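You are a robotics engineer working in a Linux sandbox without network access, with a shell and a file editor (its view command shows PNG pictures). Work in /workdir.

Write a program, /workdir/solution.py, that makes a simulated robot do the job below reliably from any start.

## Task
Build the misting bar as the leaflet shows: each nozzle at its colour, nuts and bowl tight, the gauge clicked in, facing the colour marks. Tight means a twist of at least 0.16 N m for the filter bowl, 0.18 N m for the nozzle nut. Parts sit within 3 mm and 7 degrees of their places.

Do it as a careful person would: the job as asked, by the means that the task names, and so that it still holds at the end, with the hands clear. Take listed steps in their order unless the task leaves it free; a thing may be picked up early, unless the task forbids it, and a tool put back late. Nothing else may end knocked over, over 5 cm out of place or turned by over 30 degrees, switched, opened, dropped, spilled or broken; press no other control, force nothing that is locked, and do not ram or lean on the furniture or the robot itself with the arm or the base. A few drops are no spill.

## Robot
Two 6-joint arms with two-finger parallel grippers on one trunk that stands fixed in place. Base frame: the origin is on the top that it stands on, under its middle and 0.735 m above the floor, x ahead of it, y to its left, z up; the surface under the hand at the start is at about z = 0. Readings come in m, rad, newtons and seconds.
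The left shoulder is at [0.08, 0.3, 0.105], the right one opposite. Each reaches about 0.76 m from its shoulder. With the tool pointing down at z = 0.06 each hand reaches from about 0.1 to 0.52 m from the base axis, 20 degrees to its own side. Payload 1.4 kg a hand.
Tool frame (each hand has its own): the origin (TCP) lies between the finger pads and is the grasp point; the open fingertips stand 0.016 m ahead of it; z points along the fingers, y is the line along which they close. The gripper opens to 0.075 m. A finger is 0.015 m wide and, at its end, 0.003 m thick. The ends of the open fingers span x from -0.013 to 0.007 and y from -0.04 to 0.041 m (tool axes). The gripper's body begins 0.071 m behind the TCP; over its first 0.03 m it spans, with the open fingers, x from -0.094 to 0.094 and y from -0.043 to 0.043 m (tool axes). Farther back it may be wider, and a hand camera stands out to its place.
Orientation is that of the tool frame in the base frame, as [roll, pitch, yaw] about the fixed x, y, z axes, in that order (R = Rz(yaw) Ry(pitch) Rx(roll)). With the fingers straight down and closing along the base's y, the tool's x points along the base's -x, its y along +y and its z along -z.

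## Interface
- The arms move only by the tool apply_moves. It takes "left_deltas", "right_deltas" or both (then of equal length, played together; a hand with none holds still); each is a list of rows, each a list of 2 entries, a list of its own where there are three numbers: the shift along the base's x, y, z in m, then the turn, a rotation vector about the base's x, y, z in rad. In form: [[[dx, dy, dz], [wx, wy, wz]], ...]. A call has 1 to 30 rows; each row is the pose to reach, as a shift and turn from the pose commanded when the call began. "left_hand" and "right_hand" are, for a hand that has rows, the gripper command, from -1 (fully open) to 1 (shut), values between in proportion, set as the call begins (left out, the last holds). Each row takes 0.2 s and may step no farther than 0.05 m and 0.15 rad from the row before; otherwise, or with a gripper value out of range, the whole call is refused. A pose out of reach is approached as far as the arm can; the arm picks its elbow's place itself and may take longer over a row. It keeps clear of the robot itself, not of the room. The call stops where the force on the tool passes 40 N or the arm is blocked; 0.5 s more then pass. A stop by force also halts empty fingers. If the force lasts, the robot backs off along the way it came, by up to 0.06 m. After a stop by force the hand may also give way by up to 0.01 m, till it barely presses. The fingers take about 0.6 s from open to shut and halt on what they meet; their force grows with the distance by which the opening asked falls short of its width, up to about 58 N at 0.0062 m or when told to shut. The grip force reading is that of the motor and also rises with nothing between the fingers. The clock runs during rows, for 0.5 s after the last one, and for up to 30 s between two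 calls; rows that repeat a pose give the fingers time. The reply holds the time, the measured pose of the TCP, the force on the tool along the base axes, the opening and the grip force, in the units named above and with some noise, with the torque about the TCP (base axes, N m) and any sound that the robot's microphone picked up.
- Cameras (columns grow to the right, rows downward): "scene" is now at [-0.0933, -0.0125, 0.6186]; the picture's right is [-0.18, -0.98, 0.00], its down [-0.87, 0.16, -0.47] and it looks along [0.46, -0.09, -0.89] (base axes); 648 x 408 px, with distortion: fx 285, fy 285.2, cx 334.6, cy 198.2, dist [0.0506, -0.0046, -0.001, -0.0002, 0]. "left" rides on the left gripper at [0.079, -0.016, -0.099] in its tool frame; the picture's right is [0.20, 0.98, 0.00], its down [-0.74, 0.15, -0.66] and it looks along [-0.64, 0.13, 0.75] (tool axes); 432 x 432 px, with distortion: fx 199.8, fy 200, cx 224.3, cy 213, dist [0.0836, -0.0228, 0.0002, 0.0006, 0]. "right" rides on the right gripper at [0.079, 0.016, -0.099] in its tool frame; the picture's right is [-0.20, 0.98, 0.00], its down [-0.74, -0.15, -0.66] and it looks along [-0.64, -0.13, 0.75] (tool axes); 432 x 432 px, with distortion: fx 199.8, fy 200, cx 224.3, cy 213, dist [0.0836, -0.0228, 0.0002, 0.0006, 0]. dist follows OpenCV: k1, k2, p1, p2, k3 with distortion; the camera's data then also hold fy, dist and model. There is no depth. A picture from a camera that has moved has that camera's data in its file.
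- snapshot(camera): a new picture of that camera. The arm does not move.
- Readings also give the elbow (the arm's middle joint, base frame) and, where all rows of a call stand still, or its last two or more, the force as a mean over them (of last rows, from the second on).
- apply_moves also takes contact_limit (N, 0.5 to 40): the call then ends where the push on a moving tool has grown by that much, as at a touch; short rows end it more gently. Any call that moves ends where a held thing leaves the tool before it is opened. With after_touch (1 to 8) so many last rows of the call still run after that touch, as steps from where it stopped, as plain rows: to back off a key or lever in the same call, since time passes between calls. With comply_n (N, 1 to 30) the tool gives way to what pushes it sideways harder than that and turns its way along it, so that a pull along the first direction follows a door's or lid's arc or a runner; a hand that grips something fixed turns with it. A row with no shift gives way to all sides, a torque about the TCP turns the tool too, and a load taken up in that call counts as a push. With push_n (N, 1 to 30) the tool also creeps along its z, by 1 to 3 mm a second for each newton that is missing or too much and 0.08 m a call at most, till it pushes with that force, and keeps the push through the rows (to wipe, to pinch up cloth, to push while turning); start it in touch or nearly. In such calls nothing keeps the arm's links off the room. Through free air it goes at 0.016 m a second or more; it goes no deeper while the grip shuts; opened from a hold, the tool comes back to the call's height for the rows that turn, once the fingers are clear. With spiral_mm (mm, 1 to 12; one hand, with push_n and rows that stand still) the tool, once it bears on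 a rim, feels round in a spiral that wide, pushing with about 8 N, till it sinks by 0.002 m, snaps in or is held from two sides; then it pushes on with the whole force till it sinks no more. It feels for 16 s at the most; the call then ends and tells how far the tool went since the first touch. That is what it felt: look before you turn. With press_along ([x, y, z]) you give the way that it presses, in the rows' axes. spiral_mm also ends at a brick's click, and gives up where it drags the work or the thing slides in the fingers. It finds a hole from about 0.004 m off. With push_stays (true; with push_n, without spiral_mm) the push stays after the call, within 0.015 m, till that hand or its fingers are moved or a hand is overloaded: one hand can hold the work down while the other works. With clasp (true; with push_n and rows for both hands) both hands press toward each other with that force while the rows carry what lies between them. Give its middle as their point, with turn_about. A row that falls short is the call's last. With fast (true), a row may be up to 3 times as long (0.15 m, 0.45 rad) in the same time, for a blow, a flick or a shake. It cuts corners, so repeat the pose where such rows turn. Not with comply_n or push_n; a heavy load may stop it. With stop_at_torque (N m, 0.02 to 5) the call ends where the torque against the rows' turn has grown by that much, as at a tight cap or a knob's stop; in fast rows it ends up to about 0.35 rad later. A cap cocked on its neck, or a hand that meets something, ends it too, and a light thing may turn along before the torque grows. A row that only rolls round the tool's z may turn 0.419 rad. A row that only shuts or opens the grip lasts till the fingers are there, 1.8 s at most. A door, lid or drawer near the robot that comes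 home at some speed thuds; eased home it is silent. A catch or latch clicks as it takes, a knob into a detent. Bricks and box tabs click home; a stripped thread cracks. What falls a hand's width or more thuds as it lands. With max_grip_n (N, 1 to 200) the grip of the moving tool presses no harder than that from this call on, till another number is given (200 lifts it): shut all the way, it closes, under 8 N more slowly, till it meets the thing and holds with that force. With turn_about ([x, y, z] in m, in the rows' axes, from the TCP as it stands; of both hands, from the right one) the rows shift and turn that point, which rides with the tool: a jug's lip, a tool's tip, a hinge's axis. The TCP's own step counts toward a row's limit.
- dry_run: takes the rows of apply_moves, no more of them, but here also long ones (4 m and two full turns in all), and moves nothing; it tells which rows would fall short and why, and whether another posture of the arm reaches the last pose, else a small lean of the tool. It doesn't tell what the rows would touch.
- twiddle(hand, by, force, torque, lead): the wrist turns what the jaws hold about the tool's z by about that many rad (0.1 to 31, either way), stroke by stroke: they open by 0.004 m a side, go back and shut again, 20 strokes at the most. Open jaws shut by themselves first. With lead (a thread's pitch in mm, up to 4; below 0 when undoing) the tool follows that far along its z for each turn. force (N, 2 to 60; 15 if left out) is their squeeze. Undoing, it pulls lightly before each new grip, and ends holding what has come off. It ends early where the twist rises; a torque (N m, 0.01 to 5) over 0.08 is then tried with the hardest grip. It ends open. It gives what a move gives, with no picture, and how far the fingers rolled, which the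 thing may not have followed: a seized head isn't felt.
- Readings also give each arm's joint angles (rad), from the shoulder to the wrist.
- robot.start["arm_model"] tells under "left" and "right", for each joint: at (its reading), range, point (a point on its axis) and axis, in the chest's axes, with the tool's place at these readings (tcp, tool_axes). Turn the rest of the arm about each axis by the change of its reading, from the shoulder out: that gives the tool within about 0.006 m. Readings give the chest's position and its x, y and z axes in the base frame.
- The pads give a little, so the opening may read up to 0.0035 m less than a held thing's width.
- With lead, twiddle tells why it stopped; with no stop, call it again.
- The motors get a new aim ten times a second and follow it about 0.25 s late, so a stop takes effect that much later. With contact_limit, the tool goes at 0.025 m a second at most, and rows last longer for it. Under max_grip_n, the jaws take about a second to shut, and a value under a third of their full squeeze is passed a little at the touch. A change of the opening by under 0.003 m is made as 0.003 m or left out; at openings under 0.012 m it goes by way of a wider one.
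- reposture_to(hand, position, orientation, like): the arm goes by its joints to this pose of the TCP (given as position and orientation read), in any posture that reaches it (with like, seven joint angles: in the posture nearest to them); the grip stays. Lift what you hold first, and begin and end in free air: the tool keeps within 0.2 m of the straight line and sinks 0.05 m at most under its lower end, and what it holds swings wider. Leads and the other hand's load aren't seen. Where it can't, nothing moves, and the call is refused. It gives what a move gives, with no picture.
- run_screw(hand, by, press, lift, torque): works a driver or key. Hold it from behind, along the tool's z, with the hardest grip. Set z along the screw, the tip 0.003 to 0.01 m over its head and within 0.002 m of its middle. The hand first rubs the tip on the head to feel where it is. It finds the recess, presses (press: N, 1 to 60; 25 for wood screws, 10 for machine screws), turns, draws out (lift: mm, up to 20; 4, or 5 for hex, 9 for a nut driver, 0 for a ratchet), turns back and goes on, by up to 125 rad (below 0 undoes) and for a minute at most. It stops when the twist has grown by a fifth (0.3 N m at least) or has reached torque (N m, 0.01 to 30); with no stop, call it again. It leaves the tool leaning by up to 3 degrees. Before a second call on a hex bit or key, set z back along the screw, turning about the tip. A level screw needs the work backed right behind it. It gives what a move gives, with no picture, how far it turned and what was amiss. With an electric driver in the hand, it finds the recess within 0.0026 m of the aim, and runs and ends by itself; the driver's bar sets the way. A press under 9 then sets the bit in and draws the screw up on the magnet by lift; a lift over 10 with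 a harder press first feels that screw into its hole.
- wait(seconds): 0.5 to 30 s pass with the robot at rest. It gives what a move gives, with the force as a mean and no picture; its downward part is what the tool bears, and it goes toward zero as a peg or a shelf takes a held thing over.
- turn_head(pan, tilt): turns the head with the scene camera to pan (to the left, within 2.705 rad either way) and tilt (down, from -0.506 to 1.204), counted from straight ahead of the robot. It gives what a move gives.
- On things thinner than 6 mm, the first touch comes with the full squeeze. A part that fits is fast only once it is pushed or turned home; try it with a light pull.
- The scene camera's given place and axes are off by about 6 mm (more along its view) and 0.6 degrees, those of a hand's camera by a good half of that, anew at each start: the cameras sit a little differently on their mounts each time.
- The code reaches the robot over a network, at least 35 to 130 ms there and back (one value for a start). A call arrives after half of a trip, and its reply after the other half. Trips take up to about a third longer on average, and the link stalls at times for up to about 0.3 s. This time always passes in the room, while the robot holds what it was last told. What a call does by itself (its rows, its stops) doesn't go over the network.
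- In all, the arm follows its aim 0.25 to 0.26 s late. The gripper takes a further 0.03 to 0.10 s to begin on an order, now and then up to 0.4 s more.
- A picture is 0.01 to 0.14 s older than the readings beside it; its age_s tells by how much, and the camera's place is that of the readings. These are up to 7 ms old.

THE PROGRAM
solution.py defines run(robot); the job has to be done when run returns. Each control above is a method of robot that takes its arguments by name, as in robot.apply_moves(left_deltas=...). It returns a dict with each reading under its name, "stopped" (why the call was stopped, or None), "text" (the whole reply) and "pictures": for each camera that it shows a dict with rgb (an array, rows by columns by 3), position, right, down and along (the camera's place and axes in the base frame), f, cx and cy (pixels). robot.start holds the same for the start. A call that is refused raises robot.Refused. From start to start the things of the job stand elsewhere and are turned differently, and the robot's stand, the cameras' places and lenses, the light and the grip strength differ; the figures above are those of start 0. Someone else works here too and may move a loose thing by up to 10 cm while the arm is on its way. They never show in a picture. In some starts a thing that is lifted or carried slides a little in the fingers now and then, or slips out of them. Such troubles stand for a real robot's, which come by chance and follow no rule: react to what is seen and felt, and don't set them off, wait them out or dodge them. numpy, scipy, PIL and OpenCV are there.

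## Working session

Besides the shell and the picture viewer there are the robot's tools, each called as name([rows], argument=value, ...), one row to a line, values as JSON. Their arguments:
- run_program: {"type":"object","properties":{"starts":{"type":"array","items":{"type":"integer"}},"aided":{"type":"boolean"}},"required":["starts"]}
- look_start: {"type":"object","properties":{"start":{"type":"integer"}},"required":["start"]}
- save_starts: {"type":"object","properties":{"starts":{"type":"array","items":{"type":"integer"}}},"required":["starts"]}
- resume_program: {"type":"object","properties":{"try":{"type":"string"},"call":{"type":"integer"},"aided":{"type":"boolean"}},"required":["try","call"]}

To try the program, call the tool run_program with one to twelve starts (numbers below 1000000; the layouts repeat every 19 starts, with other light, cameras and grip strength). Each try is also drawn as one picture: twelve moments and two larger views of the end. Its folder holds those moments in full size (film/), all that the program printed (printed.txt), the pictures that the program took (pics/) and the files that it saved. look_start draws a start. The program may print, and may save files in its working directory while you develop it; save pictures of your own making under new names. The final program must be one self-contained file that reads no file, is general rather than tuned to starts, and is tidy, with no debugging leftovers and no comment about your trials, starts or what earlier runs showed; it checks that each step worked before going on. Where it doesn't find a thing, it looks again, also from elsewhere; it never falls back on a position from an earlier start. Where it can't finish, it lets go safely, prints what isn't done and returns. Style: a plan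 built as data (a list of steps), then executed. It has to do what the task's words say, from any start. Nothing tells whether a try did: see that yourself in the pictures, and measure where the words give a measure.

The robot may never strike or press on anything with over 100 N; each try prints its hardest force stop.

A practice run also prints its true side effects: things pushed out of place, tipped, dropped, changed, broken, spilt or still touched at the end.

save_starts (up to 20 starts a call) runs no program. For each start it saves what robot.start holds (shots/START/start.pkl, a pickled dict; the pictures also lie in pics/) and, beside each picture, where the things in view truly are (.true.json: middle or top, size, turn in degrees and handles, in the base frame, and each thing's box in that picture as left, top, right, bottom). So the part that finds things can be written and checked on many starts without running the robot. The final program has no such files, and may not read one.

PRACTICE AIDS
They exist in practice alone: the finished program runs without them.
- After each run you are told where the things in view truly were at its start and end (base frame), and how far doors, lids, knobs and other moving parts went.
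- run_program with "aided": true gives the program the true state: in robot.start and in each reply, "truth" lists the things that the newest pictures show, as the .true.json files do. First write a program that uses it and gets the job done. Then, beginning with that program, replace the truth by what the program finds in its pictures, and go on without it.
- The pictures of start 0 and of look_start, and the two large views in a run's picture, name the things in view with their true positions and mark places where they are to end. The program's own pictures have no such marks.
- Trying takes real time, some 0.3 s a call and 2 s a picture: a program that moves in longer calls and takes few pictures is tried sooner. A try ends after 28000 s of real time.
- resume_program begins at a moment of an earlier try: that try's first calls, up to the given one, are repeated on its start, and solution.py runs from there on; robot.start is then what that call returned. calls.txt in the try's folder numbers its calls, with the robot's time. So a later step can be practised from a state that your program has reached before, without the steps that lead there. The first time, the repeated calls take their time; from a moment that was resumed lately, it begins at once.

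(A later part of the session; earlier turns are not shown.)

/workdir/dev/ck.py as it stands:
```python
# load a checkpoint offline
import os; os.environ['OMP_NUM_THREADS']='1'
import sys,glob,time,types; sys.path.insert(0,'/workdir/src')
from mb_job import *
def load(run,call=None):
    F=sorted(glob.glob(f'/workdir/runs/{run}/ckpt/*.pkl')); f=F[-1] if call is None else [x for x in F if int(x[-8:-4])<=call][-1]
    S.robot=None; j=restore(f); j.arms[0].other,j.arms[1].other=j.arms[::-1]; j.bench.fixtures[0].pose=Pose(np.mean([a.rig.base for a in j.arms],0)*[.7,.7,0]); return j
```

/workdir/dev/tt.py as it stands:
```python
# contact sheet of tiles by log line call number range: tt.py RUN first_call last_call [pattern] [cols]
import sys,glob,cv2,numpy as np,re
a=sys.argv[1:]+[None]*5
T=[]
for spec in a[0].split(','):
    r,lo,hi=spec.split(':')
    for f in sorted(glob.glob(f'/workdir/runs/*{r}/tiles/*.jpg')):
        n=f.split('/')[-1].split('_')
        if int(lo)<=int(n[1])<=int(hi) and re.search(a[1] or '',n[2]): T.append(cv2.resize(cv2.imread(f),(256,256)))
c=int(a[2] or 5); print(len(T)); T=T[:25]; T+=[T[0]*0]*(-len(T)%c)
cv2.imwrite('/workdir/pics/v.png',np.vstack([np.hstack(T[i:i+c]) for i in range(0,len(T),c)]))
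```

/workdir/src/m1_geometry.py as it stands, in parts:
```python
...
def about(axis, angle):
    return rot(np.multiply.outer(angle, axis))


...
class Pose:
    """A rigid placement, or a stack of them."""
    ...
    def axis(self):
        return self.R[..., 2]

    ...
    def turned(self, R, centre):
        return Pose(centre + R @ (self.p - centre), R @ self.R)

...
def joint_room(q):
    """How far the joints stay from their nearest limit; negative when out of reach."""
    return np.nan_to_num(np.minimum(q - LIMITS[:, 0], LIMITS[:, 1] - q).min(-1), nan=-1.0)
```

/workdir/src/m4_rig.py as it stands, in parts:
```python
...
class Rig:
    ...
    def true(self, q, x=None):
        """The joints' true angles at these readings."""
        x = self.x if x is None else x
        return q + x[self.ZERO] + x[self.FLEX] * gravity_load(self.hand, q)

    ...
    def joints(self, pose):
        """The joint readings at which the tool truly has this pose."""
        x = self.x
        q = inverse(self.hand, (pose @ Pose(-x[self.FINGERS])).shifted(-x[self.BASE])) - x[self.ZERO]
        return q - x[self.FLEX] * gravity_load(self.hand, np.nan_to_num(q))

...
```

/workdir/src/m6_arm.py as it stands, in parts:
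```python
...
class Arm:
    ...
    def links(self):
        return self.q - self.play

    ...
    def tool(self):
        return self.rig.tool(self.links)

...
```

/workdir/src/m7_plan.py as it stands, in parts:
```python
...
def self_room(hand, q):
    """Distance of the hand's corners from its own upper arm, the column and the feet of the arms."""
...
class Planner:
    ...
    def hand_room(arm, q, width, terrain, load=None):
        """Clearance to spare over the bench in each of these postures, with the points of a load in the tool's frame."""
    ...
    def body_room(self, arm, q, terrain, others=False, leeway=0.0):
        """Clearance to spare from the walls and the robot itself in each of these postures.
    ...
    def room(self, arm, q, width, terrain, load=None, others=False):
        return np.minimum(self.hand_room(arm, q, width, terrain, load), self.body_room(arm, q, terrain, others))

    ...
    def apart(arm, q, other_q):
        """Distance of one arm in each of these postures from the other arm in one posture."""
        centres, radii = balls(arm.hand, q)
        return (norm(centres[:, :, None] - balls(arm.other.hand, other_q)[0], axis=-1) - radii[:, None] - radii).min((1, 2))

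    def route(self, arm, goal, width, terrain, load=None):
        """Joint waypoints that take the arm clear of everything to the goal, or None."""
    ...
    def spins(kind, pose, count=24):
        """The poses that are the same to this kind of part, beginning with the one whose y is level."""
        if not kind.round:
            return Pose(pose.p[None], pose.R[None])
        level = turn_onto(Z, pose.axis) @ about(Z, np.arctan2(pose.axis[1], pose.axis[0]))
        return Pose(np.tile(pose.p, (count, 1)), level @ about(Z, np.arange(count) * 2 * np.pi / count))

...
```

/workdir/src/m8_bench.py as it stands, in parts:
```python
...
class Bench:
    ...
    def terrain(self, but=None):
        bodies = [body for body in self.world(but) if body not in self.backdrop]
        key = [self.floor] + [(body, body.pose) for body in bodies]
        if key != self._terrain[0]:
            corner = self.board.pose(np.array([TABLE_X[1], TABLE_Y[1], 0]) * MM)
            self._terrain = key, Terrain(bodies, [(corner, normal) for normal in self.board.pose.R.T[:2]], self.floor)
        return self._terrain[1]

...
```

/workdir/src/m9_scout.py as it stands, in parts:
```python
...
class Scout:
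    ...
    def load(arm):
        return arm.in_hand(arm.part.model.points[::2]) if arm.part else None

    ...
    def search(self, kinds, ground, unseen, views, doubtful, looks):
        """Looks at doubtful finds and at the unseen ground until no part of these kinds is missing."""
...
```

View /workdir/pics/v.png

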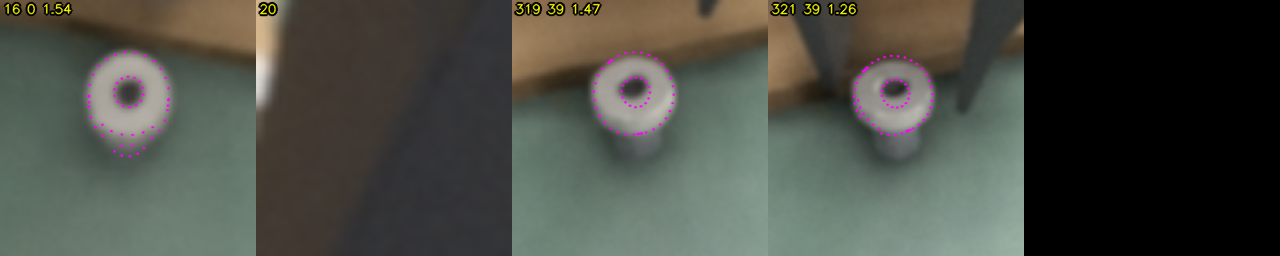

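```bash
cd /workdir; python - <<'EOF'
import glob,json,collections,re
D=collections.defaultdict(set)
for f in glob.glob('shots/*/pics/*.true.json'):
    s=int(f.split('/')[1])%19
    for t in json.load(open(f))['things']:
        if 8<abs(t.get('tilt',0))<70 and 'shirt' not in t['name']: D[t['name'].split()[-1],t['tilt']].add(s)
print(dict(D))
C=collections.Counter()
for f in glob.glob('runs/01[2-9]*/log.txt'):
    for l in open(f):
        m=re.search(r'\] (found|recheck) [\d.]+ (?:\w+ )?(strainer|nozzle|nut) \[.*?\] tip (\d+) .* tilt (\d+)',l)
        if m and (14<int(m[3])<62 or 14<int(m[4])<62): C[m[2],round(int(m[3]),-1),round(int(m[4]),-1),f.split('/')[1][-2:]]+=1
print(sorted(C.items()))
EOF
```

```text
{('strainer', 39): {8, 16, 12}, ('nut', 28): {16}}
[(('nozzle', 30, 0, '52'), 1), (('nozzle', 30, 0, '55'), 1), (('nozzle', 30, 0, 't8'), 1), (('nozzle', 40, 0, 't1'), 1), (('nut', 30, 30, '16'), 1), (('nut', 30, 30, '20'), 1), (('nut', 30, 30, '39'), 1), (('nut', 30, 30, '54'), 1), (('nut', 30, 30, '58'), 2), (('nut', 30, 30, '73'), 2), (('nut', 30, 30, 't1'), 2), (('strainer', 0, 20, 't1'), 1), (('strainer', 40, 0, '11'), 1), (('strainer', 40, 0, '16'), 3), (('strainer', 40, 0, '17'), 1), (('strainer', 40, 0, '36'), 1), (('strainer', 40, 0, '51'), 1), (('strainer', 40, 0, '54'), 1), (('strainer', 40, 0, '57'), 3), (('strainer', 40, 0, '62'), 1), (('strainer', 40, 0, 't0'), 2), (('strainer', 40, 0, 't1'), 1), (('strainer', 40, 40, '12'), 2), (('strainer', 40, 40, '16'), 2), (('strainer', 40, 40, '50'), 1), (('strainer', 40, 40, '54'), 1), (('strainer', 40, 40, '73'), 2), (('strainer', 40, 40, 't8'), 1), (('strainer', 40, 80, '40'), 2), (('strainer', 40, 80, 't2'), 1), (('strainer', 80, 40, 't8'), 1)]
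```

```bash
cd /workdir; grep -n "=====\|!!!\|--- leg\|gripped\|pick at" runs/019_start66/log.txt | tail -36 | head -22 | cut -c1-210; n=$(grep -n "missed the green" runs/019_start66/log.txt | head -1 | cut -d: -f1); sed -n "$((n-12)),$((n+3))p" runs/019_start66/log.txt | cut -c1-200
```

```text
449:[421 816s c120] --- leg right tilt -65 style 4 (0, 0) total 4.5 [-1.26 -0.16  2.39  0.68  0.97 -1.3 ] (array([234.5, 105.3,  26. ]), True)
456:[428 830s c120] pick at [-0.2 -0.5  2.4] [-0.3 -0.3 -0.5]
457:[429 832s c121] gripped 0.0109 0.0117
486:[456 872s c124] --- leg right tilt 15 style 3 (0, 0) total 0.2 [1.15 0.6  1.29 0.94 1.55 0.04] goal
487:[456 872s c124] !!! the left arm cannot get out of the way
488:[456 872s c124] ===== green nozzle on its strainer
489:[456 872s c125] --- leg right tilt 5 style 1 (0, 0) total 0.5 [1.13 0.81 0.96 1.24 1.55 0.28] goal
490:[456 872s c125] !!! the left arm cannot get out of the way
491:[456 872s c125] ===== green nozzle on its strainer
492:[456 872s c125] --- leg right tilt 5 style 3 (0, 0) total 0.5 [1.11 0.79 0.97 1.26 1.57 0.53] goal
493:[456 872s c125] !!! the left arm cannot get out of the way
494:[456 872s c125] ===== green nozzle on its strainer
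495:[456 872s c126] --- leg right tilt 30 style 3 (0, 0) total 0.6 [1.16 0.36 1.7  0.5  1.59 0.04] goal
496:[456 872s c126] !!! the left arm cannot get out of the way
497:[456 872s c126] ===== green nozzle on its strainer
498:[456 872s c126] --- leg right tilt 0 style 1 (0, 0) total 0.6 [1.05 0.68 1.2  1.22 1.52 1.51] goal
499:[456 872s c127] !!! the left arm cannot get out of the way
500:[456 872s c127] ===== green nozzle on its strainer
501:[456 872s c127] --- leg right tilt -5 style 3 (0, 0) total 0.7 [1.02 0.6  1.32 1.15 1.44 1.75] goal
502:[456 872s c127] !!! the left arm cannot get out of the way
503:[456 872s c127] ===== green nozzle on its strainer
504:[456 872s c128] --- leg right tilt -10 style 3 (0, 0) total 0.7 [ 1.32  0.69  1.2   1.21  1.7  -1.62] goal
[410 792s c114]    sight 0.78 775 [ 0.2 -0.7 -0.8] [-0.11  0.03  0.12]
[413 796s c114]    sight 0.77 707 [ 0.5 -0.7 -0.6] [-0.06  0.04  0.12]
[413 796s c114] inspect 1 1.01 [ 0.  -0.4 -0.5] True yellow nozzle [ 375.9 -164.3   94.7] tip 1 | err [ 1.9 -0.3 -1.3] tilt 0 yaw -71.0 true [ 374. -164.   96.]
[413 796s c114] ===== green nozzle on its strainer
[413 796s c117] --- leg right tilt 60 style 4 (0, 0) total 4.2 [-1.66  0.02  2.51  0.65  0.88  1.37] (array([234.5, 105.3,  26. ]), True)
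[415 806s c118] cal right 0.88 163 [3.7] 17 4 
[415 806s c118] recheck 1.71 green nozzle [ 207.5 -505.5   16.7] tip 99 | err [ 1.5 -0.5 -0.3] tilt 99 yaw -119.0 true [ 206. -505.   17.]
[417 808s c118] last 0.87 green nozzle [ 207.8 -506.3   16.9] tip 98 | err [ 1.8 -0.3  0.9] tilt 99 yaw -118.0 true [ 206. -506.   16.]
[418 812s c118]    trim [ 1.  -4.8] [3, 4] [0.4 0.8] [0.4 0.8]
[419 813s c118]     sink 5.3 0.7 2.5
[419 813s c118] pick at [-0.1 -3.   5.3] [-1.8 -0.6 -0.5]
[419 813s c118] gripped 0.0241 0.0117
[421 816s c118] !!! the fingers missed the green nozzle
[421 816s c118] ===== green nozzle on its strainer
[421 816s c120] --- leg right tilt -65 style 4 (0, 0) total 4.5 [-1.26 -0.16  2.39  0.68  0.97 -1.3 ] (array([234.5, 105.3,  26. ]), True)
[424 825s c120] cal right 0.79 192 [7.4] 18 4 
```

```bash
cd /workdir; grep -n "HOMES" src/m[1-4]*.py; cat > /tmp/t.py <<'EOF'
import sys; sys.path.insert(0,'/workdir/dev')
from ck import *
j=load('019_start66'); b,pl=j.bench,j.planner; L,R=j.arms
print(L.q.round(2),R.q.round(2),mm(L.tool.p),mm(R.tool.p),L.width)
T=b.terrain()
print('now',mm(pl.room(L,L.links[None],L.width,T,None,True)),mm(pl.apart(L,L.links[None],R.q)),mm(pl.hand_room(L,L.links[None],L.width,T)),mm(self_room('left',L.links[None])))
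print(HOMES.round(2)); print('hand',mm(pl.hand_room(L,HOMES,L.width,T)),'apart',mm(pl.apart(L,HOMES,R.q)),'body',mm(pl.body_room(L,HOMES,T,True)))
print([None if pl.route(L,h,L.width,T) is None else 1 for h in HOMES])
print('R',[None if pl.route(R,h,R.width,T) is None else 1 for h in HOMES])
EOF
python /tmp/t.py; sed -n '458,486p' runs/019_start66/log.txt | cut -c1-170
```

```text
src/m1_geometry.py:101:HOMES = np.array([[swing, 0, 0.6, 1.0, np.pi / 2, 0] for swing in (0.1, -0.25, -0.6, 0.4)])
[ 0.1   0.01  0.57  1.01  1.57 -0.  ] [ 1.51  0.59  1.54  0.92  2.33 -1.74] [366.7 264.7 582.1] [228.6 105.1  82.9] 0.0546
now [2.9] [42.9] [20.] [167.7]
[[ 0.1   0.    0.6   1.    1.57  0.  ]
 [-0.25  0.    0.6   1.    1.57  0.  ]
 [-0.6   0.    0.6   1.    1.57  0.  ]
 [ 0.4   0.    0.6   1.    1.57  0.  ]]
hand [20. 20. 20. 20.] apart [43.  49.9 56.4 37.4] body [   3.   -31.5 -131.5   -2.6]
[1, None, None, None]
R [1, 1, 1, 1]
[431 833s c121] held 0.79 [ 0.5 -0.3 -0.4] [ 0.2  0.3 -0.1] green nozzle [ 210.7 -509.7   48.8] tip 99 | err [ 3.7 -0.7  1.8] tilt 99 yaw -121.0 true [ 207. -509.   47.]
[434 842s c121] held 0.76 [ 0.3 -0.1 -0.2] [0.1 0.2 0.1] green nozzle [247.3 112.9  61.1] tip 20 | err [1.3 0.9 0.1] tilt 19 yaw 166.0 true [246. 112.  61.]
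[434 842s c121]    sight 0.71 276 [-0.7  0.5  1.9] [ 0.25  0.02 -0.04]
[434 842s c121]   over [-3.   5.2 -0. ] turn 0.6 lean 20 tool 44
[437 844s c121]    doubt hold 0.75 0.1
[437 844s c122] held 0.75 [-0.1  0.   0.1] [-0.  -0.1 -0.1] green nozzle [246.6 110.9  44.4] tip 20 | err [ 0.6  0.9 -0.6] tilt 19 yaw 165.0 true [246. 110.  45.]
[437 844s c122]    sight 0.73 279 [-1.2  0.4  1.7] [0.31 0.06 0.03]
[437 844s c123]   line up [ 3.2 -5.3] -1.4 tip 20.5
[439 852s c123]    trim [ 3.2 -5.3] [3, 4] [1.2 1.5] [3, 4] [0.4 0.1] [0.4 0.1]
[442 854s c123] held 0.77 [ 0.1 -0.   0.2] [ 0.   0.5 -0. ] green nozzle [248.9 109.1  48. ] tip 19 | err [0.9 1.1 0. ] tilt 18 yaw 165.0 true [248. 108.  48.]
[442 854s c123]    sight 0.75 286 [-0.9  0.6  1.8] [0.25 0.03 0.08]
[442 854s c123]   line up [ 0.8 -2.5] 2.0 tip 18.6
[444 860s c123]    trim [ 0.8 -2.5] [3, 4] [0.2 2.9] [3] [0.2 1.1] [0.2 1.1]
[445 860s c123] held 0.75 [ 0.1 -0.   0.1] [0.  0.3 0. ] green nozzle [249.6 108.9  49.1] tip 18 | err [1.6 0.9 0.1] tilt 18 yaw 165.0 true [248. 108.  49.]
[445 860s c123]    sight 0.75 289 [-0.6  0.7  2.1] [0.26 0.   0.13]
[445 860s c123]   line up [ 0.3 -2.1] 2.7 tip 18.0
[445 860s c123]   tap 0
[446 862s c123]     sink 3.7 -1.8 -0.0
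[447 863s c123]     sink 0.8 0.2 0.4
[448 864s c123]     sink 0.8 -0.0 0.8
[449 865s c123]     sink 0.7 0.2 1.1
[450 866s c123]     sink 0.7 0.3 1.3
[451 867s c123]     sink 0.7 0.0 1.6
[452 868s c123]     sink 0.7 0.3 1.8
[453 869s c123]     sink 0.7 -0.0 2.0
[453 869s c123]   sunk 4.0 [ 0.1 -1.6 -4. ] bearing 2.0 False
[454 869s c123] held 0.77 [-0.2  0.  -0.2] [-0.  -0.7 -0.1] green nozzle [249.6 108.3  42.3] tip 19 | err [ 0.6  1.3 -0.7] tilt 18 yaw 165.0 true [249. 107.  43.]
[454 869s c123]    sight 0.63 305 [-0.4  0.9  0.8] [ 0.15  0.09 -0.08]
[456 872s c124] --- leg right tilt 15 style 3 (0, 0) total 0.2 [1.15 0.6  1.29 0.94 1.55 0.04] goal
```

```bash
cd /workdir; for s in 60 67 71 72 73 74; do f=runs/019_start$s/log.txt; for n in $(grep -n "fingers missed" $f | cut -d: -f1); do echo "## $s"; head -$n $f | tac | sed '/--- leg/q' | tac | grep -v "cal \|recheck\|!!!" | cut -c1-185 | sed 's/^\[\([0-9]*\) [^]]*\]/\1/; s/(array.*//'; done; done
```

```text
## 60
340 --- leg right tilt -100 style 6 (1, -45) total 7.5 [-0.41 -0.42  2.54  1.04  1.56  0.36] 
344 last 0.78 red nozzle [ 152.7 -314.9   16.4] tip 99 | err [ 0.7  0.1 -0.6] tilt 99 yaw -83.0 true [ 152. -315.   17.]
346    trim [ 2.3 -0.8] [2, 5] [ 2.5 -1.8] [2, 5] [-0.2 -0.2]
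347     sink 8.4 0.8 2.9
347 pick at [ 6.1 -2.4  8.4] [-1.7 -0.1  9.3]
347 gripped 0.044 0.0178
## 67
495 --- leg right tilt 10 style 3 (0, 0) total 0.2 [-0.45 -0.04  2.19  0.82  1.55 -0.06] goal
499 last 0.63 blue nozzle [ 281.1 -408.2   24.3] tip 1 | err [ 2.1 -1.2 -0.7] tilt 0 yaw 107.0 true [ 279. -407.   25.]
500    trim [ 1.3 -0.6] [3] [ 0.1 -0.1] [ 0.1 -0.1]
501     sink 6.6 -0.1 2.1
501 pick at [ 1.5 -0.7  6.6] [-0.4 -1.3  0.2]
501 gripped 0.0238 0.0117
## 71
324 --- leg right tilt 25 style 1 (0, 0) total 1.0 [ 1.22  0.88  0.9   0.92  1.45 -0.34] goal
329 last 0.76 strainer [245.7 205.7  24.5] tip 1 | err [-0.3  0.7  0.5] tilt 0 yaw 178.0 true [246. 205.  24.]
331    trim [-0.7  1.6] [3, 4] [-1.3 -1.4] [3, 5] [0.1 0.2]
332     sink 3.3 -1.4 -0.2
333     sink 0.5 1.7 -0.6
333 pick at [-0.   0.1  0.5] [-0.5  1.5 -0.6]
334 gripped 0.0241 0.0178
## 71
951 --- leg left tilt 100 style 4 (1, -25) total 7.2 [ 0.06  0.68  1.29  1.12  1.48 -0.92] 
956 last 0.31 gauge [466.5 299.6  17.2] tip 92 | err [ 0.5  0.6 -1.8] tilt 90 yaw 63.0 true [466. 299.  19.]
956    trim [-0.  1.] [-0.  1.]
957     sink 7.4 0.5 0.3
958     sink 6.9 0.2 2.8
958 pick at [ 1.2 -1.2  6.9] [ 0.1 -0.7 -0.1]
958 gripped 0.0546 0.042
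## 72
387 --- leg left tilt 25 style 1 (0, 0) total 1.5 [-0.37 -0.27  2.39  0.86  1.97  1.2 ] goal
391 last 0.82 strainer [245.  405.9  24.5] tip 2 | err [1.  1.9 0.5] tilt 0 yaw 18.0 true [244. 404.  24.]
391    trim [-0.5 -0.8] [-0.5 -0.8]
392     sink 7.2 0.5 3.8
392 pick at [3.1 1.7 7.2] [-0.3 -3.5  0.2]
392 gripped 0.0291 0.0178
## 72
394 --- leg left tilt 35 style 3 (0, 0) total 2.3 [-0.19 -0.23  2.39  0.95  2.2   1.49] goal
398 last 0.83 strainer [245.3 405.6  24.5] tip 1 | err [1.3 1.6 0.5] tilt 0 yaw 18.0 true [244. 404.  24.]
398    trim [-0.4 -0.6] [-0.4 -0.6]
399     sink 7.0 0.7 1.5
400     sink 0.8 0.1 0.9
401     sink -0.6 0.2 -0.4
401 pick at [ 0.6  0.4 -0.6] [-0.1  0.2  0.5]
402 gripped 0.0248 0.0178
## 72
404 --- leg left tilt -30 style 1 (0, 0) total 3.0 [ 0.12 -0.12  2.5   0.87  2.11 -1.36] goal
409 last 1.00 strainer [244.9 404.5  24. ] tip 1 | err [ 0.9  0.5 -0. ] tilt 0 yaw 18.0 true [244. 404.  24.]
409    trim [-0.1 -0.1] [-0.1 -0.1]
410     sink 3.7 0.4 0.2
411     sink 1.1 -0.1 2.4
411 pick at [ 0.9 -0.1  1.1] [-0.5  1.1 -0.3]
412 gripped 0.0245 0.0178
## 73
305 --- leg right tilt 15 style 1 (0, 0) total 0.7 [ 1.19  0.83  0.96  1.07  1.48 -0.3 ] goal
310 last 0.68 strainer [244.2 156.5  24.8] tip 1 | err [0.2 0.5 0.8] tilt 0 yaw -25.0 true [244. 156.  24.]
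311    trim [ 0.4 -1.4] [3, 5] [-0.6 -0.8] [-0.6 -0.8]
312     sink 5.9 -0.4 -0.1
313     sink -0.9 -1.9 0.2
313 pick at [ 0.2 -0.2 -0.9] [-1.9  0.6  1.2]
314 gripped 0.0242 0.0178
## 73
316 --- leg right tilt 25 style 1 (0, 0) total 0.9 [ 1.18  0.61  1.36  0.7   1.44 -0.21] goal
320 last 0.56 strainer [244.9 156.6  25. ] tip 1 | err [0.9 0.6 1. ] tilt 0 yaw -25.0 true [244. 156.  24.]
321    trim [ 1.  -0.8] [3, 4] [0. 1.] [0. 1.]
322     sink 8.5 -0.2 0.9
323     sink 1.1 -0.2 0.4
324     sink 0.6 -0.4 0.8
324 pick at [-0.2 -1.3  0.6] [ 0.7 -0.2 -0.2]
325 gripped 0.0246 0.0178
## 74
120 --- leg left tilt -60 style 1 (0, 0) total 4.4 [ 0.02 -0.03  2.22  1.02  1.01 -1.58] 
124 last 0.72 bowl [283.  262.1  35.1] tip 91 | err [1.  1.1 2.1] tilt 93 yaw 170.0 true [282. 261.  33.]
124    trim [0.1 0.6] [0.1 0.6]
125     sink 5.0 -0.0 2.0
125 pick at [ 1.5 -0.7  5. ] [ 0.1 -1.2  0.7]
125 gripped 0.0612 0.0485
## 74
362 --- leg right tilt 15 style 1 (0, 0) total 0.7 [ 1.11  0.66  1.25  1.03  1.43 -0.5 ] goal
367 last 0.89 strainer [244.8 106.2  24.2] tip 0 | err [0.8 1.2 0.2] tilt 0 yaw -50.0 true [244. 105.  24.]
369    trim [-2.9 -0.9] [3, 4] [0.7 1.7] [3, 5] [0.6 1.1]
370     sink 8.2 -0.9 1.0
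371     sink -0.2 0.5 -0.2
371 pick at [-0.6 -1.3 -0.2] [-0.6  2.7 -0.1]
372 gripped 0.0242 0.0178
## 74
374 --- leg right tilt 25 style 3 (0, 0) total 1.2 [ 1.07  0.51  1.51  0.79  1.3  -0.62] goal
378 last 0.77 strainer [245.1 106.4  24.9] tip 1 | err [1.1 1.4 0.9] tilt 0 yaw -50.0 true [244. 105.  24.]
378    trim [ 0.3 -0.9] [ 0.3 -0.9]
379     sink 3.6 -2.2 -0.4
380     sink 0.5 -0.0 -0.2
380 pick at [-0.9 -0.3  0.5] [ 1.1 -1.   0.2]
381 gripped 0.0246 0.0178
```

```bash
cd /workdir; f=runs/019_start60/log.txt; n=$(grep -n "===== red nozzle" $f | head -1 | cut -d: -f1); tail -n +$n $f | grep -v "cal \|missing\|=====" | cut -c1-175 | sed 's/^\[\([0-9]*\) [^]]*\]/\1/; s/(array.*//; s/| err//; s/tilt 99.*//' | head -60; python dev/tt.py "019_start60:300:362" "doubt|recheck|last" 5
```

```text
322 --- leg right tilt -100 style 6 (1, -25) total 7.7 [-0.01 -0.29  2.49  1.08  1.8   0.45] 
326 recheck 0.00 red nozzle [ 151.5 -316.2   16.8] tip 98  [-0.5 -1.2  0.8] 
326 !!! the red nozzle is not where it was
328 found 1.82 red nozzle [ 151.6 -316.7   16.4] tip 98  [-0.4 -1.7  0.4] 
328 --- leg right tilt -115 style 6 (1, -25) total 8.2 [-0.23 -0.05  2.38  1.14  1.61  0.21] 
330 recheck 0.00 red nozzle [ 153.6 -316.2   16.4] tip 98  [ 1.6 -1.2  0.4] 
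330 !!! there is no room for the fingers at the red nozzle
330 --- leg right tilt -90 style 6 (1, -25) total 8.4 [ 0.18 -0.43  2.57  1.06  1.95  0.62] 
332 recheck 0.00 red nozzle [ 153.4 -316.1   16.2] tip 99  [ 1.4 -1.1  0.2] 
332 !!! the red nozzle is not where it was
334 found 1.82 red nozzle [ 151.6 -316.3   16.4] tip 98  [-0.4 -1.3  0.4] 
334 --- leg right tilt -100 style 6 (1, -25) total 9.2 [-0.01 -0.29  2.5   1.08  1.8   0.45] 
336 recheck 0.00 red nozzle [ 151.6 -316.3   16.4] tip 98  [-0.4 -1.3  0.4] 
336 !!! the red nozzle is not where it was
338 found 1.82 red nozzle [ 151.3 -316.5   16.4] tip 98  [-0.7 -1.5  0.4] 
338 --- leg right tilt -115 style 6 (1, -25) total 9.7 [-0.23 -0.05  2.38  1.14  1.61  0.21] 
340 recheck 0.00 red nozzle [ 154.  -316.4   16.4] tip 98  [ 2.  -1.4  0.4] 
340 !!! there is no room for the fingers at the red nozzle
340 --- leg right tilt -100 style 6 (1, -45) total 7.5 [-0.41 -0.42  2.54  1.04  1.56  0.36] 
342 recheck 0.00 red nozzle [ 153.6 -316.1   16.1] tip 99  [ 1.6 -1.1  0.1] 
344 last 0.78 red nozzle [ 152.7 -314.9   16.4] tip 99  [ 0.7  0.1 -0.6] 
346    trim [ 2.3 -0.8] [2, 5] [ 2.5 -1.8] [2, 5] [-0.2 -0.2]
347     sink 8.4 0.8 2.9
347 pick at [ 6.1 -2.4  8.4] [-1.7 -0.1  9.3]
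347 gripped 0.044 0.0178
349 !!! the fingers missed the red nozzle
349 --- leg right tilt -100 style 6 (1, 0) total 8.4 [ 0.28 -0.25  2.51  1.09  1.96  0.54] 
351 recheck 0.00 red nozzle [ 152.7 -314.9   16.4] tip 99  [ 0.7  0.1 -0.6] 
351 !!! the red nozzle is not where it was
353 found 1.82 red nozzle [ 151.6 -316.1   16.4] tip 98  [-0.4 -1.1 -0.6] 
353 --- leg right tilt -100 style 6 (1, -25) total 10.7 [-0.01 -0.29  2.5   1.08  1.8   0.45] 
355 recheck 0.00 red nozzle [ 151.6 -316.1   16.4] tip 98  [-0.4 -1.1 -0.6] 
355 !!! the red nozzle is not where it was
357 found 1.82 red nozzle [ 151.5 -316.4   16.4] tip 98  [-0.5 -1.4 -0.6] 
357 --- leg right tilt -115 style 6 (1, -25) total 11.2 [-0.23 -0.06  2.38  1.14  1.61  0.22] 
359 recheck 0.00 red nozzle [ 154.1 -316.3   16.4] tip 98  [ 2.1 -1.3 -0.6] 
359 !!! there is no room for the fingers at the red nozzle
359 --- leg right tilt -90 style 6 (1, -25) total 9.9 [ 0.18 -0.43  2.57  1.06  1.95  0.63] 
361 recheck 0.00 red nozzle [ 153.5 -316.1   16.2] tip 99  [ 1.5 -1.1 -0.8] 
361 !!! the red nozzle is not where it was
362 undone ['red nozzle on its strainer', 'yellow nozzle on its strainer', 'green nozzle on its strainer', 'blue nozzle on its strainer', 'nut screwed over the red
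21
```

View /workdir/pics/v.png

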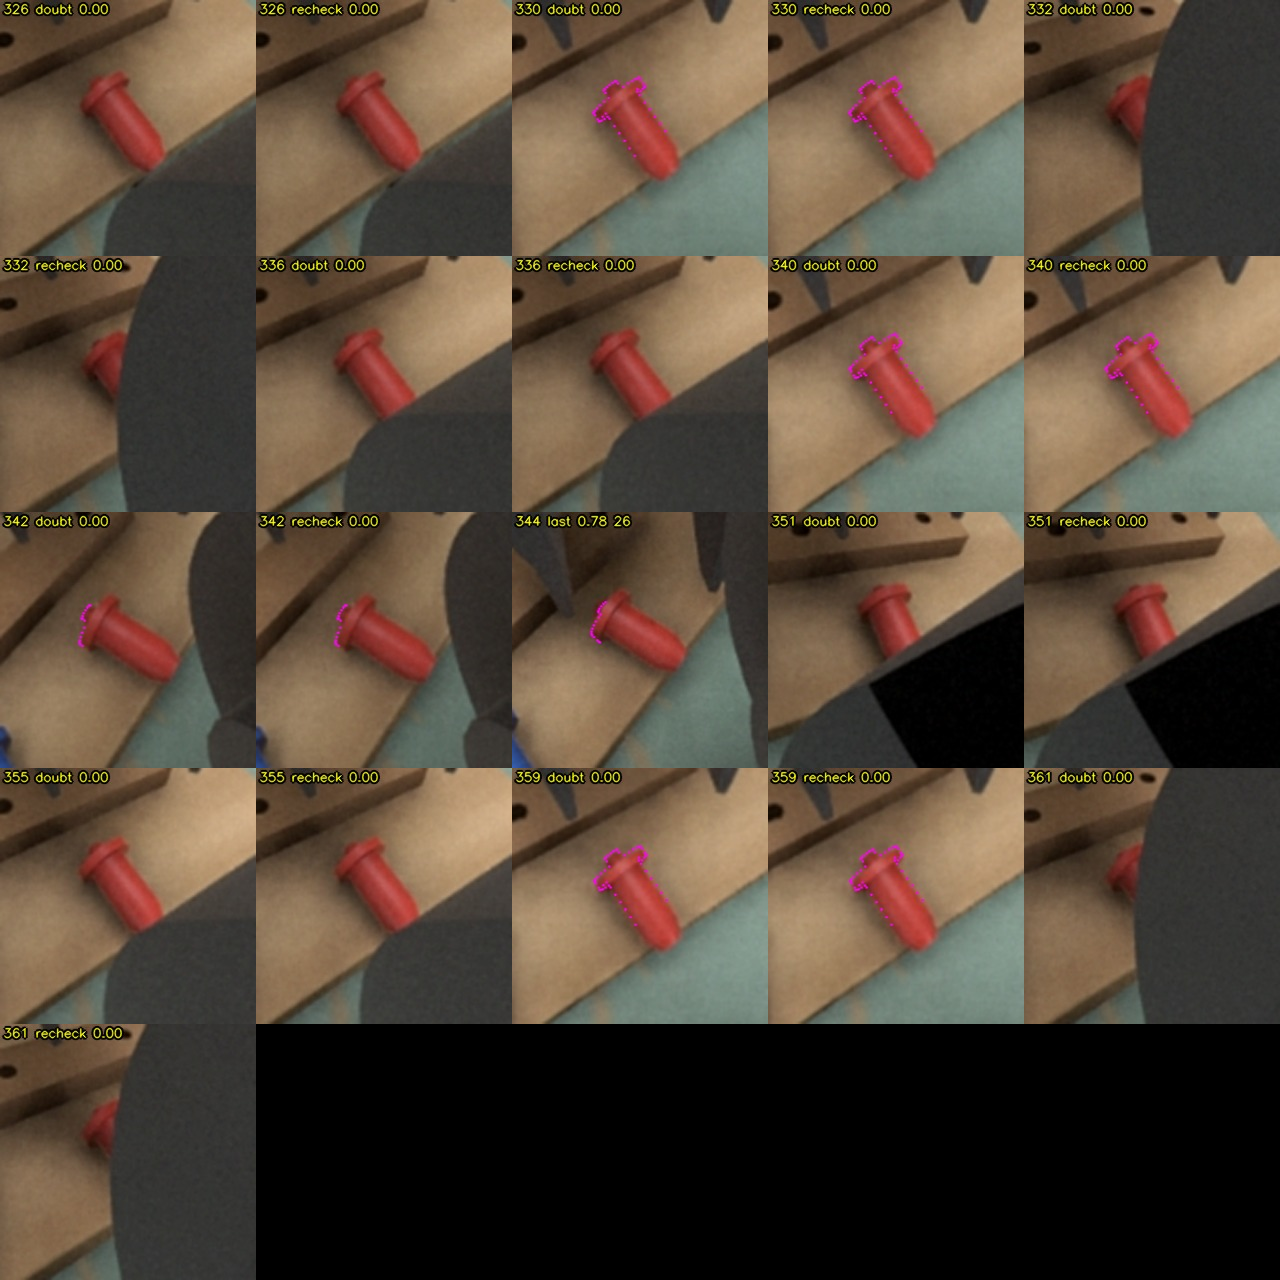

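```bash
cd /workdir; cat > /tmp/t2.py <<'EOF'
import sys; sys.path.insert(0,'/workdir/dev')
from ck import *
for run,call in (('019_start60',329),('016_start22',340)):
  j=load(run,call); b,pl=j.bench,j.planner; arm=j.arms[1]; k=NOZZLES['red']
  P=[p for p in b.parts if p.kind is k]
  if not P: j=load(run,int(sorted(glob.glob(f'/workdir/runs/{run}/ckpt/*.pkl'))[0][-8:-4])); b,pl=j.bench,j.planner; arm=j.arms[1]; P=[p for p in b.parts if p.kind is k]
  p=P[0]; p.model=k.model; T=b.terrain(p); print(run,mm(p.middle+0),mm(arm.rig.base),(arm.rig.x[:6]/DEG).round(1))
  for level,over,skews in ((3,2.5,(0,)),(3,.5,(0,)),(2,2.5,(0,)),(4,2.5,(-20,-10,10,20))):
    for skew in skews:
      tilt=np.arange(-140,-60,2.5)*DEG; R=about(Y,-tilt)@DOWN; G=Pose(level*MM*Z+R@np.array([-1,0,over-16])*MM,R)
      pose=p.pose.turned(about(Z,skew*DEG),p.pose(5.2*MM*Z)); tools=pl.spins(k,pose,144)[:,None]@G; tl=np.broadcast_to(tilt,tools.p.shape[:2]).ravel(); tools=Pose(tools.p.reshape(-1,3),tools.R.reshape(-1,3,3))
      i=np.flatnonzero((tools.axis[:,2]<-.5)&(abs(tools.R[:,2,1])<.65)); q=arm.rig.joints(tools[i]); m=joint_room(q)>.04; i,q=i[m],q[m]
      sr=self_room('right',q); hr=pl.hand_room(arm,q,.0308,T); n=np.minimum(sr,hr+.003).argmax()
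      print('  ',level,over,skew,'self',mm(sr[n]),'hand',mm(hr[n]),'tilt %.0f'%(tl[i[n]]/DEG),tools.axis[i[n]].round(2),q[n].round(2))
EOF
python /tmp/t2.py
```

```text
019_start60 [ 147.8 -315.8   16.8] [-5.1  4.2 -1. ] [-0.2 -0.  -1.1 -0.4  0.2 -3.9]
   3 2.5 0 self 1.5 hand -2.9 tilt -102 [-0.06 -0.53 -0.84] [ 0.44 -0.14  2.5   1.12  2.04  0.59]
   3 0.5 0 self 2.8 hand -1.7 tilt -100 [-0.01 -0.57 -0.82] [ 0.5  -0.15  2.5   1.13  2.08  0.66]
   2 2.5 0 self -0.4 hand -3.5 tilt -98 [-0.06  0.49 -0.87] [-0.55 -0.1   2.43  1.17  1.17 -0.71]
   4 2.5 -20 self 5.4 hand 1.1 tilt -98 [-0.08 -0.29 -0.95] [ 0.12 -0.32  2.51  1.08  1.85  0.5 ]
   4 2.5 -10 self 1.7 hand -2.0 tilt -95 [-0.01 -0.46 -0.89] [ 0.37 -0.28  2.54  1.09  2.01  0.61]
   4 2.5 10 self 1.8 hand -1.6 tilt -100 [-0.15  0.35 -0.92] [-0.36 -0.15  2.43  1.16  1.29 -0.66]
   4 2.5 20 self 5.9 hand -0.8 tilt -95 [-0.13  0.36 -0.92] [-0.35 -0.2   2.45  1.16  1.27 -0.81]
016_start22 [ 138.6 -314.5   17.3] [-14.2   4.1   0. ] [ 0.4  0.  -1.  -0.7  0.1 -4.1]
   3 2.5 0 self 2.7 hand -1.4 tilt -112 [-0.24 -0.38 -0.89] [ 0.24 -0.05  2.41  1.14  1.88  0.38]
   3 0.5 0 self 1.7 hand -1.3 tilt -98 [ 0.02 -0.57 -0.82] [ 0.53 -0.17  2.52  1.13  2.09  0.68]
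   2 2.5 0 self 0.6 hand -2.3 tilt -100 [-0.02 -0.53 -0.85] [ 0.46 -0.17  2.51  1.12  2.05  0.61]
   4 2.5 -20 self 5.6 hand 1.4 tilt -100 [-0.12 -0.23 -0.97] [ 0.06 -0.29  2.49  1.09  1.79  0.45]
   4 2.5 -10 self 3.8 hand -1.4 tilt -95 [-0.02 -0.46 -0.89] [ 0.37 -0.27  2.53  1.1   2.    0.62]
   4 2.5 10 self 3.4 hand -1.6 tilt -98 [-0.13  0.4  -0.91] [-0.42 -0.15  2.43  1.17  1.25 -0.71]
   4 2.5 20 self 3.4 hand 0.5 tilt -100 [-0.18  0.24 -0.95] [-0.23 -0.21  2.45  1.15  1.37 -0.66]
```

```bash
cd /workdir; for s in 57 59 62 70 71 74; do f=runs/019_start$s/log.txt; for n in $(grep -n "not where it was" $f | cut -d: -f1 | head -2); do echo "## $s"; head -$n $f | grep "recheck" | tail -1 | cut -c1-150; tail -n +$n $f | grep -m1 "found" | cut -c1-150; done; done; for s in 62 70 71 72 73; do echo "## $s"; grep -n "does not go in\|cannot be put\|not in its place\|slipped" runs/019_start$s/log.txt; done
```

```text
## 57
[81 230s c72] recheck -1.10 screen [ 404.  -290.2   35.4] tip 0 | err [ 182.  -409.2   -0.6] tilt 0 yaw -11.0 true [222. 119.  36.]
[89 250s c76] found 0.93 screen [222.3 118.9  35.2] tip 0 | err [ 0.3 -0.1 -0.8] tilt 0 yaw -11.0 true [222. 119.  36.]
## 57
[861 2062s c287] recheck -2.70 strainer [418.3 -87.3  23. ] tip 76 | err [-24.7 -18.3   7. ] tilt 77 yaw 143.0 true [443. -69.  16.]
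## 59
[84 200s c62] recheck -2.83 bowl [273.7 315.7  32.4] tip 93 | err [-0.3  1.7 -0.6] tilt 93 yaw 168.0 true [274. 314.  33.]
[86 206s c64] found 0.88 bowl [261.4 271.7  32.9] tip 93 | err [ 0.4 -0.3 -0.1] tilt 93 yaw -109.0 true [261. 272.  33.]
## 62
[93 215s c66] recheck -2.79 bowl [372.3 274.4  33. ] tip 93 | err [ 2.3 -2.6 -0. ] tilt 93 yaw 174.0 true [370. 277.  33.]
[95 220s c68] found 1.50 bowl [372.  319.9  31.8] tip 94 | err [ 0.  -0.1 -1.2] tilt 93 yaw 90.0 true [372. 320.  33.]
## 62
[114 256s c73] recheck 0.62 bowl [248.  -14.8  40.4] tip 0 | err [ 5.  -5.8 -2.6] tilt 12 yaw -58.0 true [243.  -9.  43.]
[117 268s c74] found 0.90 bowl [245.9  -0.7  39.4] tip 1 | err [0.9 1.3 0.4] tilt 0 yaw -55.0 true [245.  -2.  39.]
## 70
[913 1891s c176] recheck 0.70 gauge [241.5  50.9  18.2] tip 90 | err [ 3.5  1.9 -0.8] tilt 90 yaw -58.0 true [238.  49.  19.]
[917 1904s c179] found 1.45 gauge [237.5  49.9  18.5] tip 90 | err [-0.5  0.9 -0.5] tilt 90 yaw -58.0 true [238.  49.  19.]
## 71
[110 248s c67] recheck 0.65 bowl [247.1 -78.8  38.3] tip 1 | err [ 3.1 -3.8 -0.7] tilt 0 yaw -44.0 true [244. -75.  39.]
[113 260s c70] found 1.24 bowl [248.9 -73.1  39.6] tip 1 | err [1.9 0.9 0.6] tilt 0 yaw -38.0 true [247. -74.  39.]
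## 74
[518 958s c143] recheck -2.86 nut [ 341.6 -357.2   18.9] tip 0 | err [ 0.6 -0.2 -1.1] tilt 0 yaw 119.0 true [ 341. -357.   20.]
## 62
785:[751 1611s c159] !!! the gauge cannot be put there as it is held
875:[821 1714s c169] !!! the gauge does not go in
## 70
237:[210 418s c72] !!! the bowl does not go in
## 71
423:[407 787s c114] !!! the red nozzle is not in its place
## 72
440:[427 836s c121] !!! the strainer cannot be put there as it is held
## 73
882:[845 1784s c184] !!! the gauge slipped out of the fingers
```

```bash
cd /workdir; ls; wc -l src/*.py; cat dev/cfg.json; cat dev/harness.py; cat dev/ed.py; grep -n "# dev" src/m*.py | wc -l
```

```text
dev
mont.py
old
pics
runs
shots
solution.py
src
start0
    71 src/devtrace.py
   147 src/m1_geometry.py
   376 src/m2_vision.py
   146 src/m3_models.py
    86 src/m4_rig.py
   344 src/m5_find.py
   265 src/m6_arm.py
   346 src/m7_plan.py
   274 src/m8_bench.py
   193 src/m9_scout.py
   429 src/ma_hands.py
   217 src/mb_job.py
  2894 total
{"cap":3800}
import os; os.environ['OMP_NUM_THREADS']='1'; os.environ['OPENBLAS_NUM_THREADS']='1'
import sys,json,shutil
cfg=json.load(open('/workdir/dev/cfg.json'))
sys.path.insert(0,'/workdir/src')
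from mb_job import *
import traceback
class Cap(BaseException): pass
def run(robot):
    cv2.setNumThreads(1); spy=Spy(robot); n=os.getcwd().split('start')[-1].split('_')[0]
    exec(cfg.get('patch',{}).get(n,''),globals())
    old=Job.attempt; olook=Bench.look
    def look(s,arm):
        if S.clock>cfg.get('cap',2600): raise Cap()
        return olook(s,arm)
    Bench.look=look
    try:
        if cfg.get('resume'):
            job=restore('/workdir/runs/'+cfg['resume'])
        else:
            job=Job(spy); job.prepare()
        only=cfg.get('only',{}).get(n,cfg.get('all'))
        if only:
            full=getattr(job,'full',job.plan); job.full=full; job.plan=[full[i] for i in only]
        job.work(); job.finish()
    except Cap: print('CAP')
    except Exception:
        log(traceback.format_exc()); print(traceback.format_exc()[-200:])
    log('undone',[s.name for s in job.plan if not job.done(s)])
    pickle.dump(S.rec,open('rec.pkl','wb'))
def sub(f,a,b,n=1):
    import glob
    f=glob.glob(f'/workdir/src/{f}*.py')[0]; s=open(f).read(); assert a in s,(f,a); open(f,'w').write(s.replace(a,b,n))
69
```

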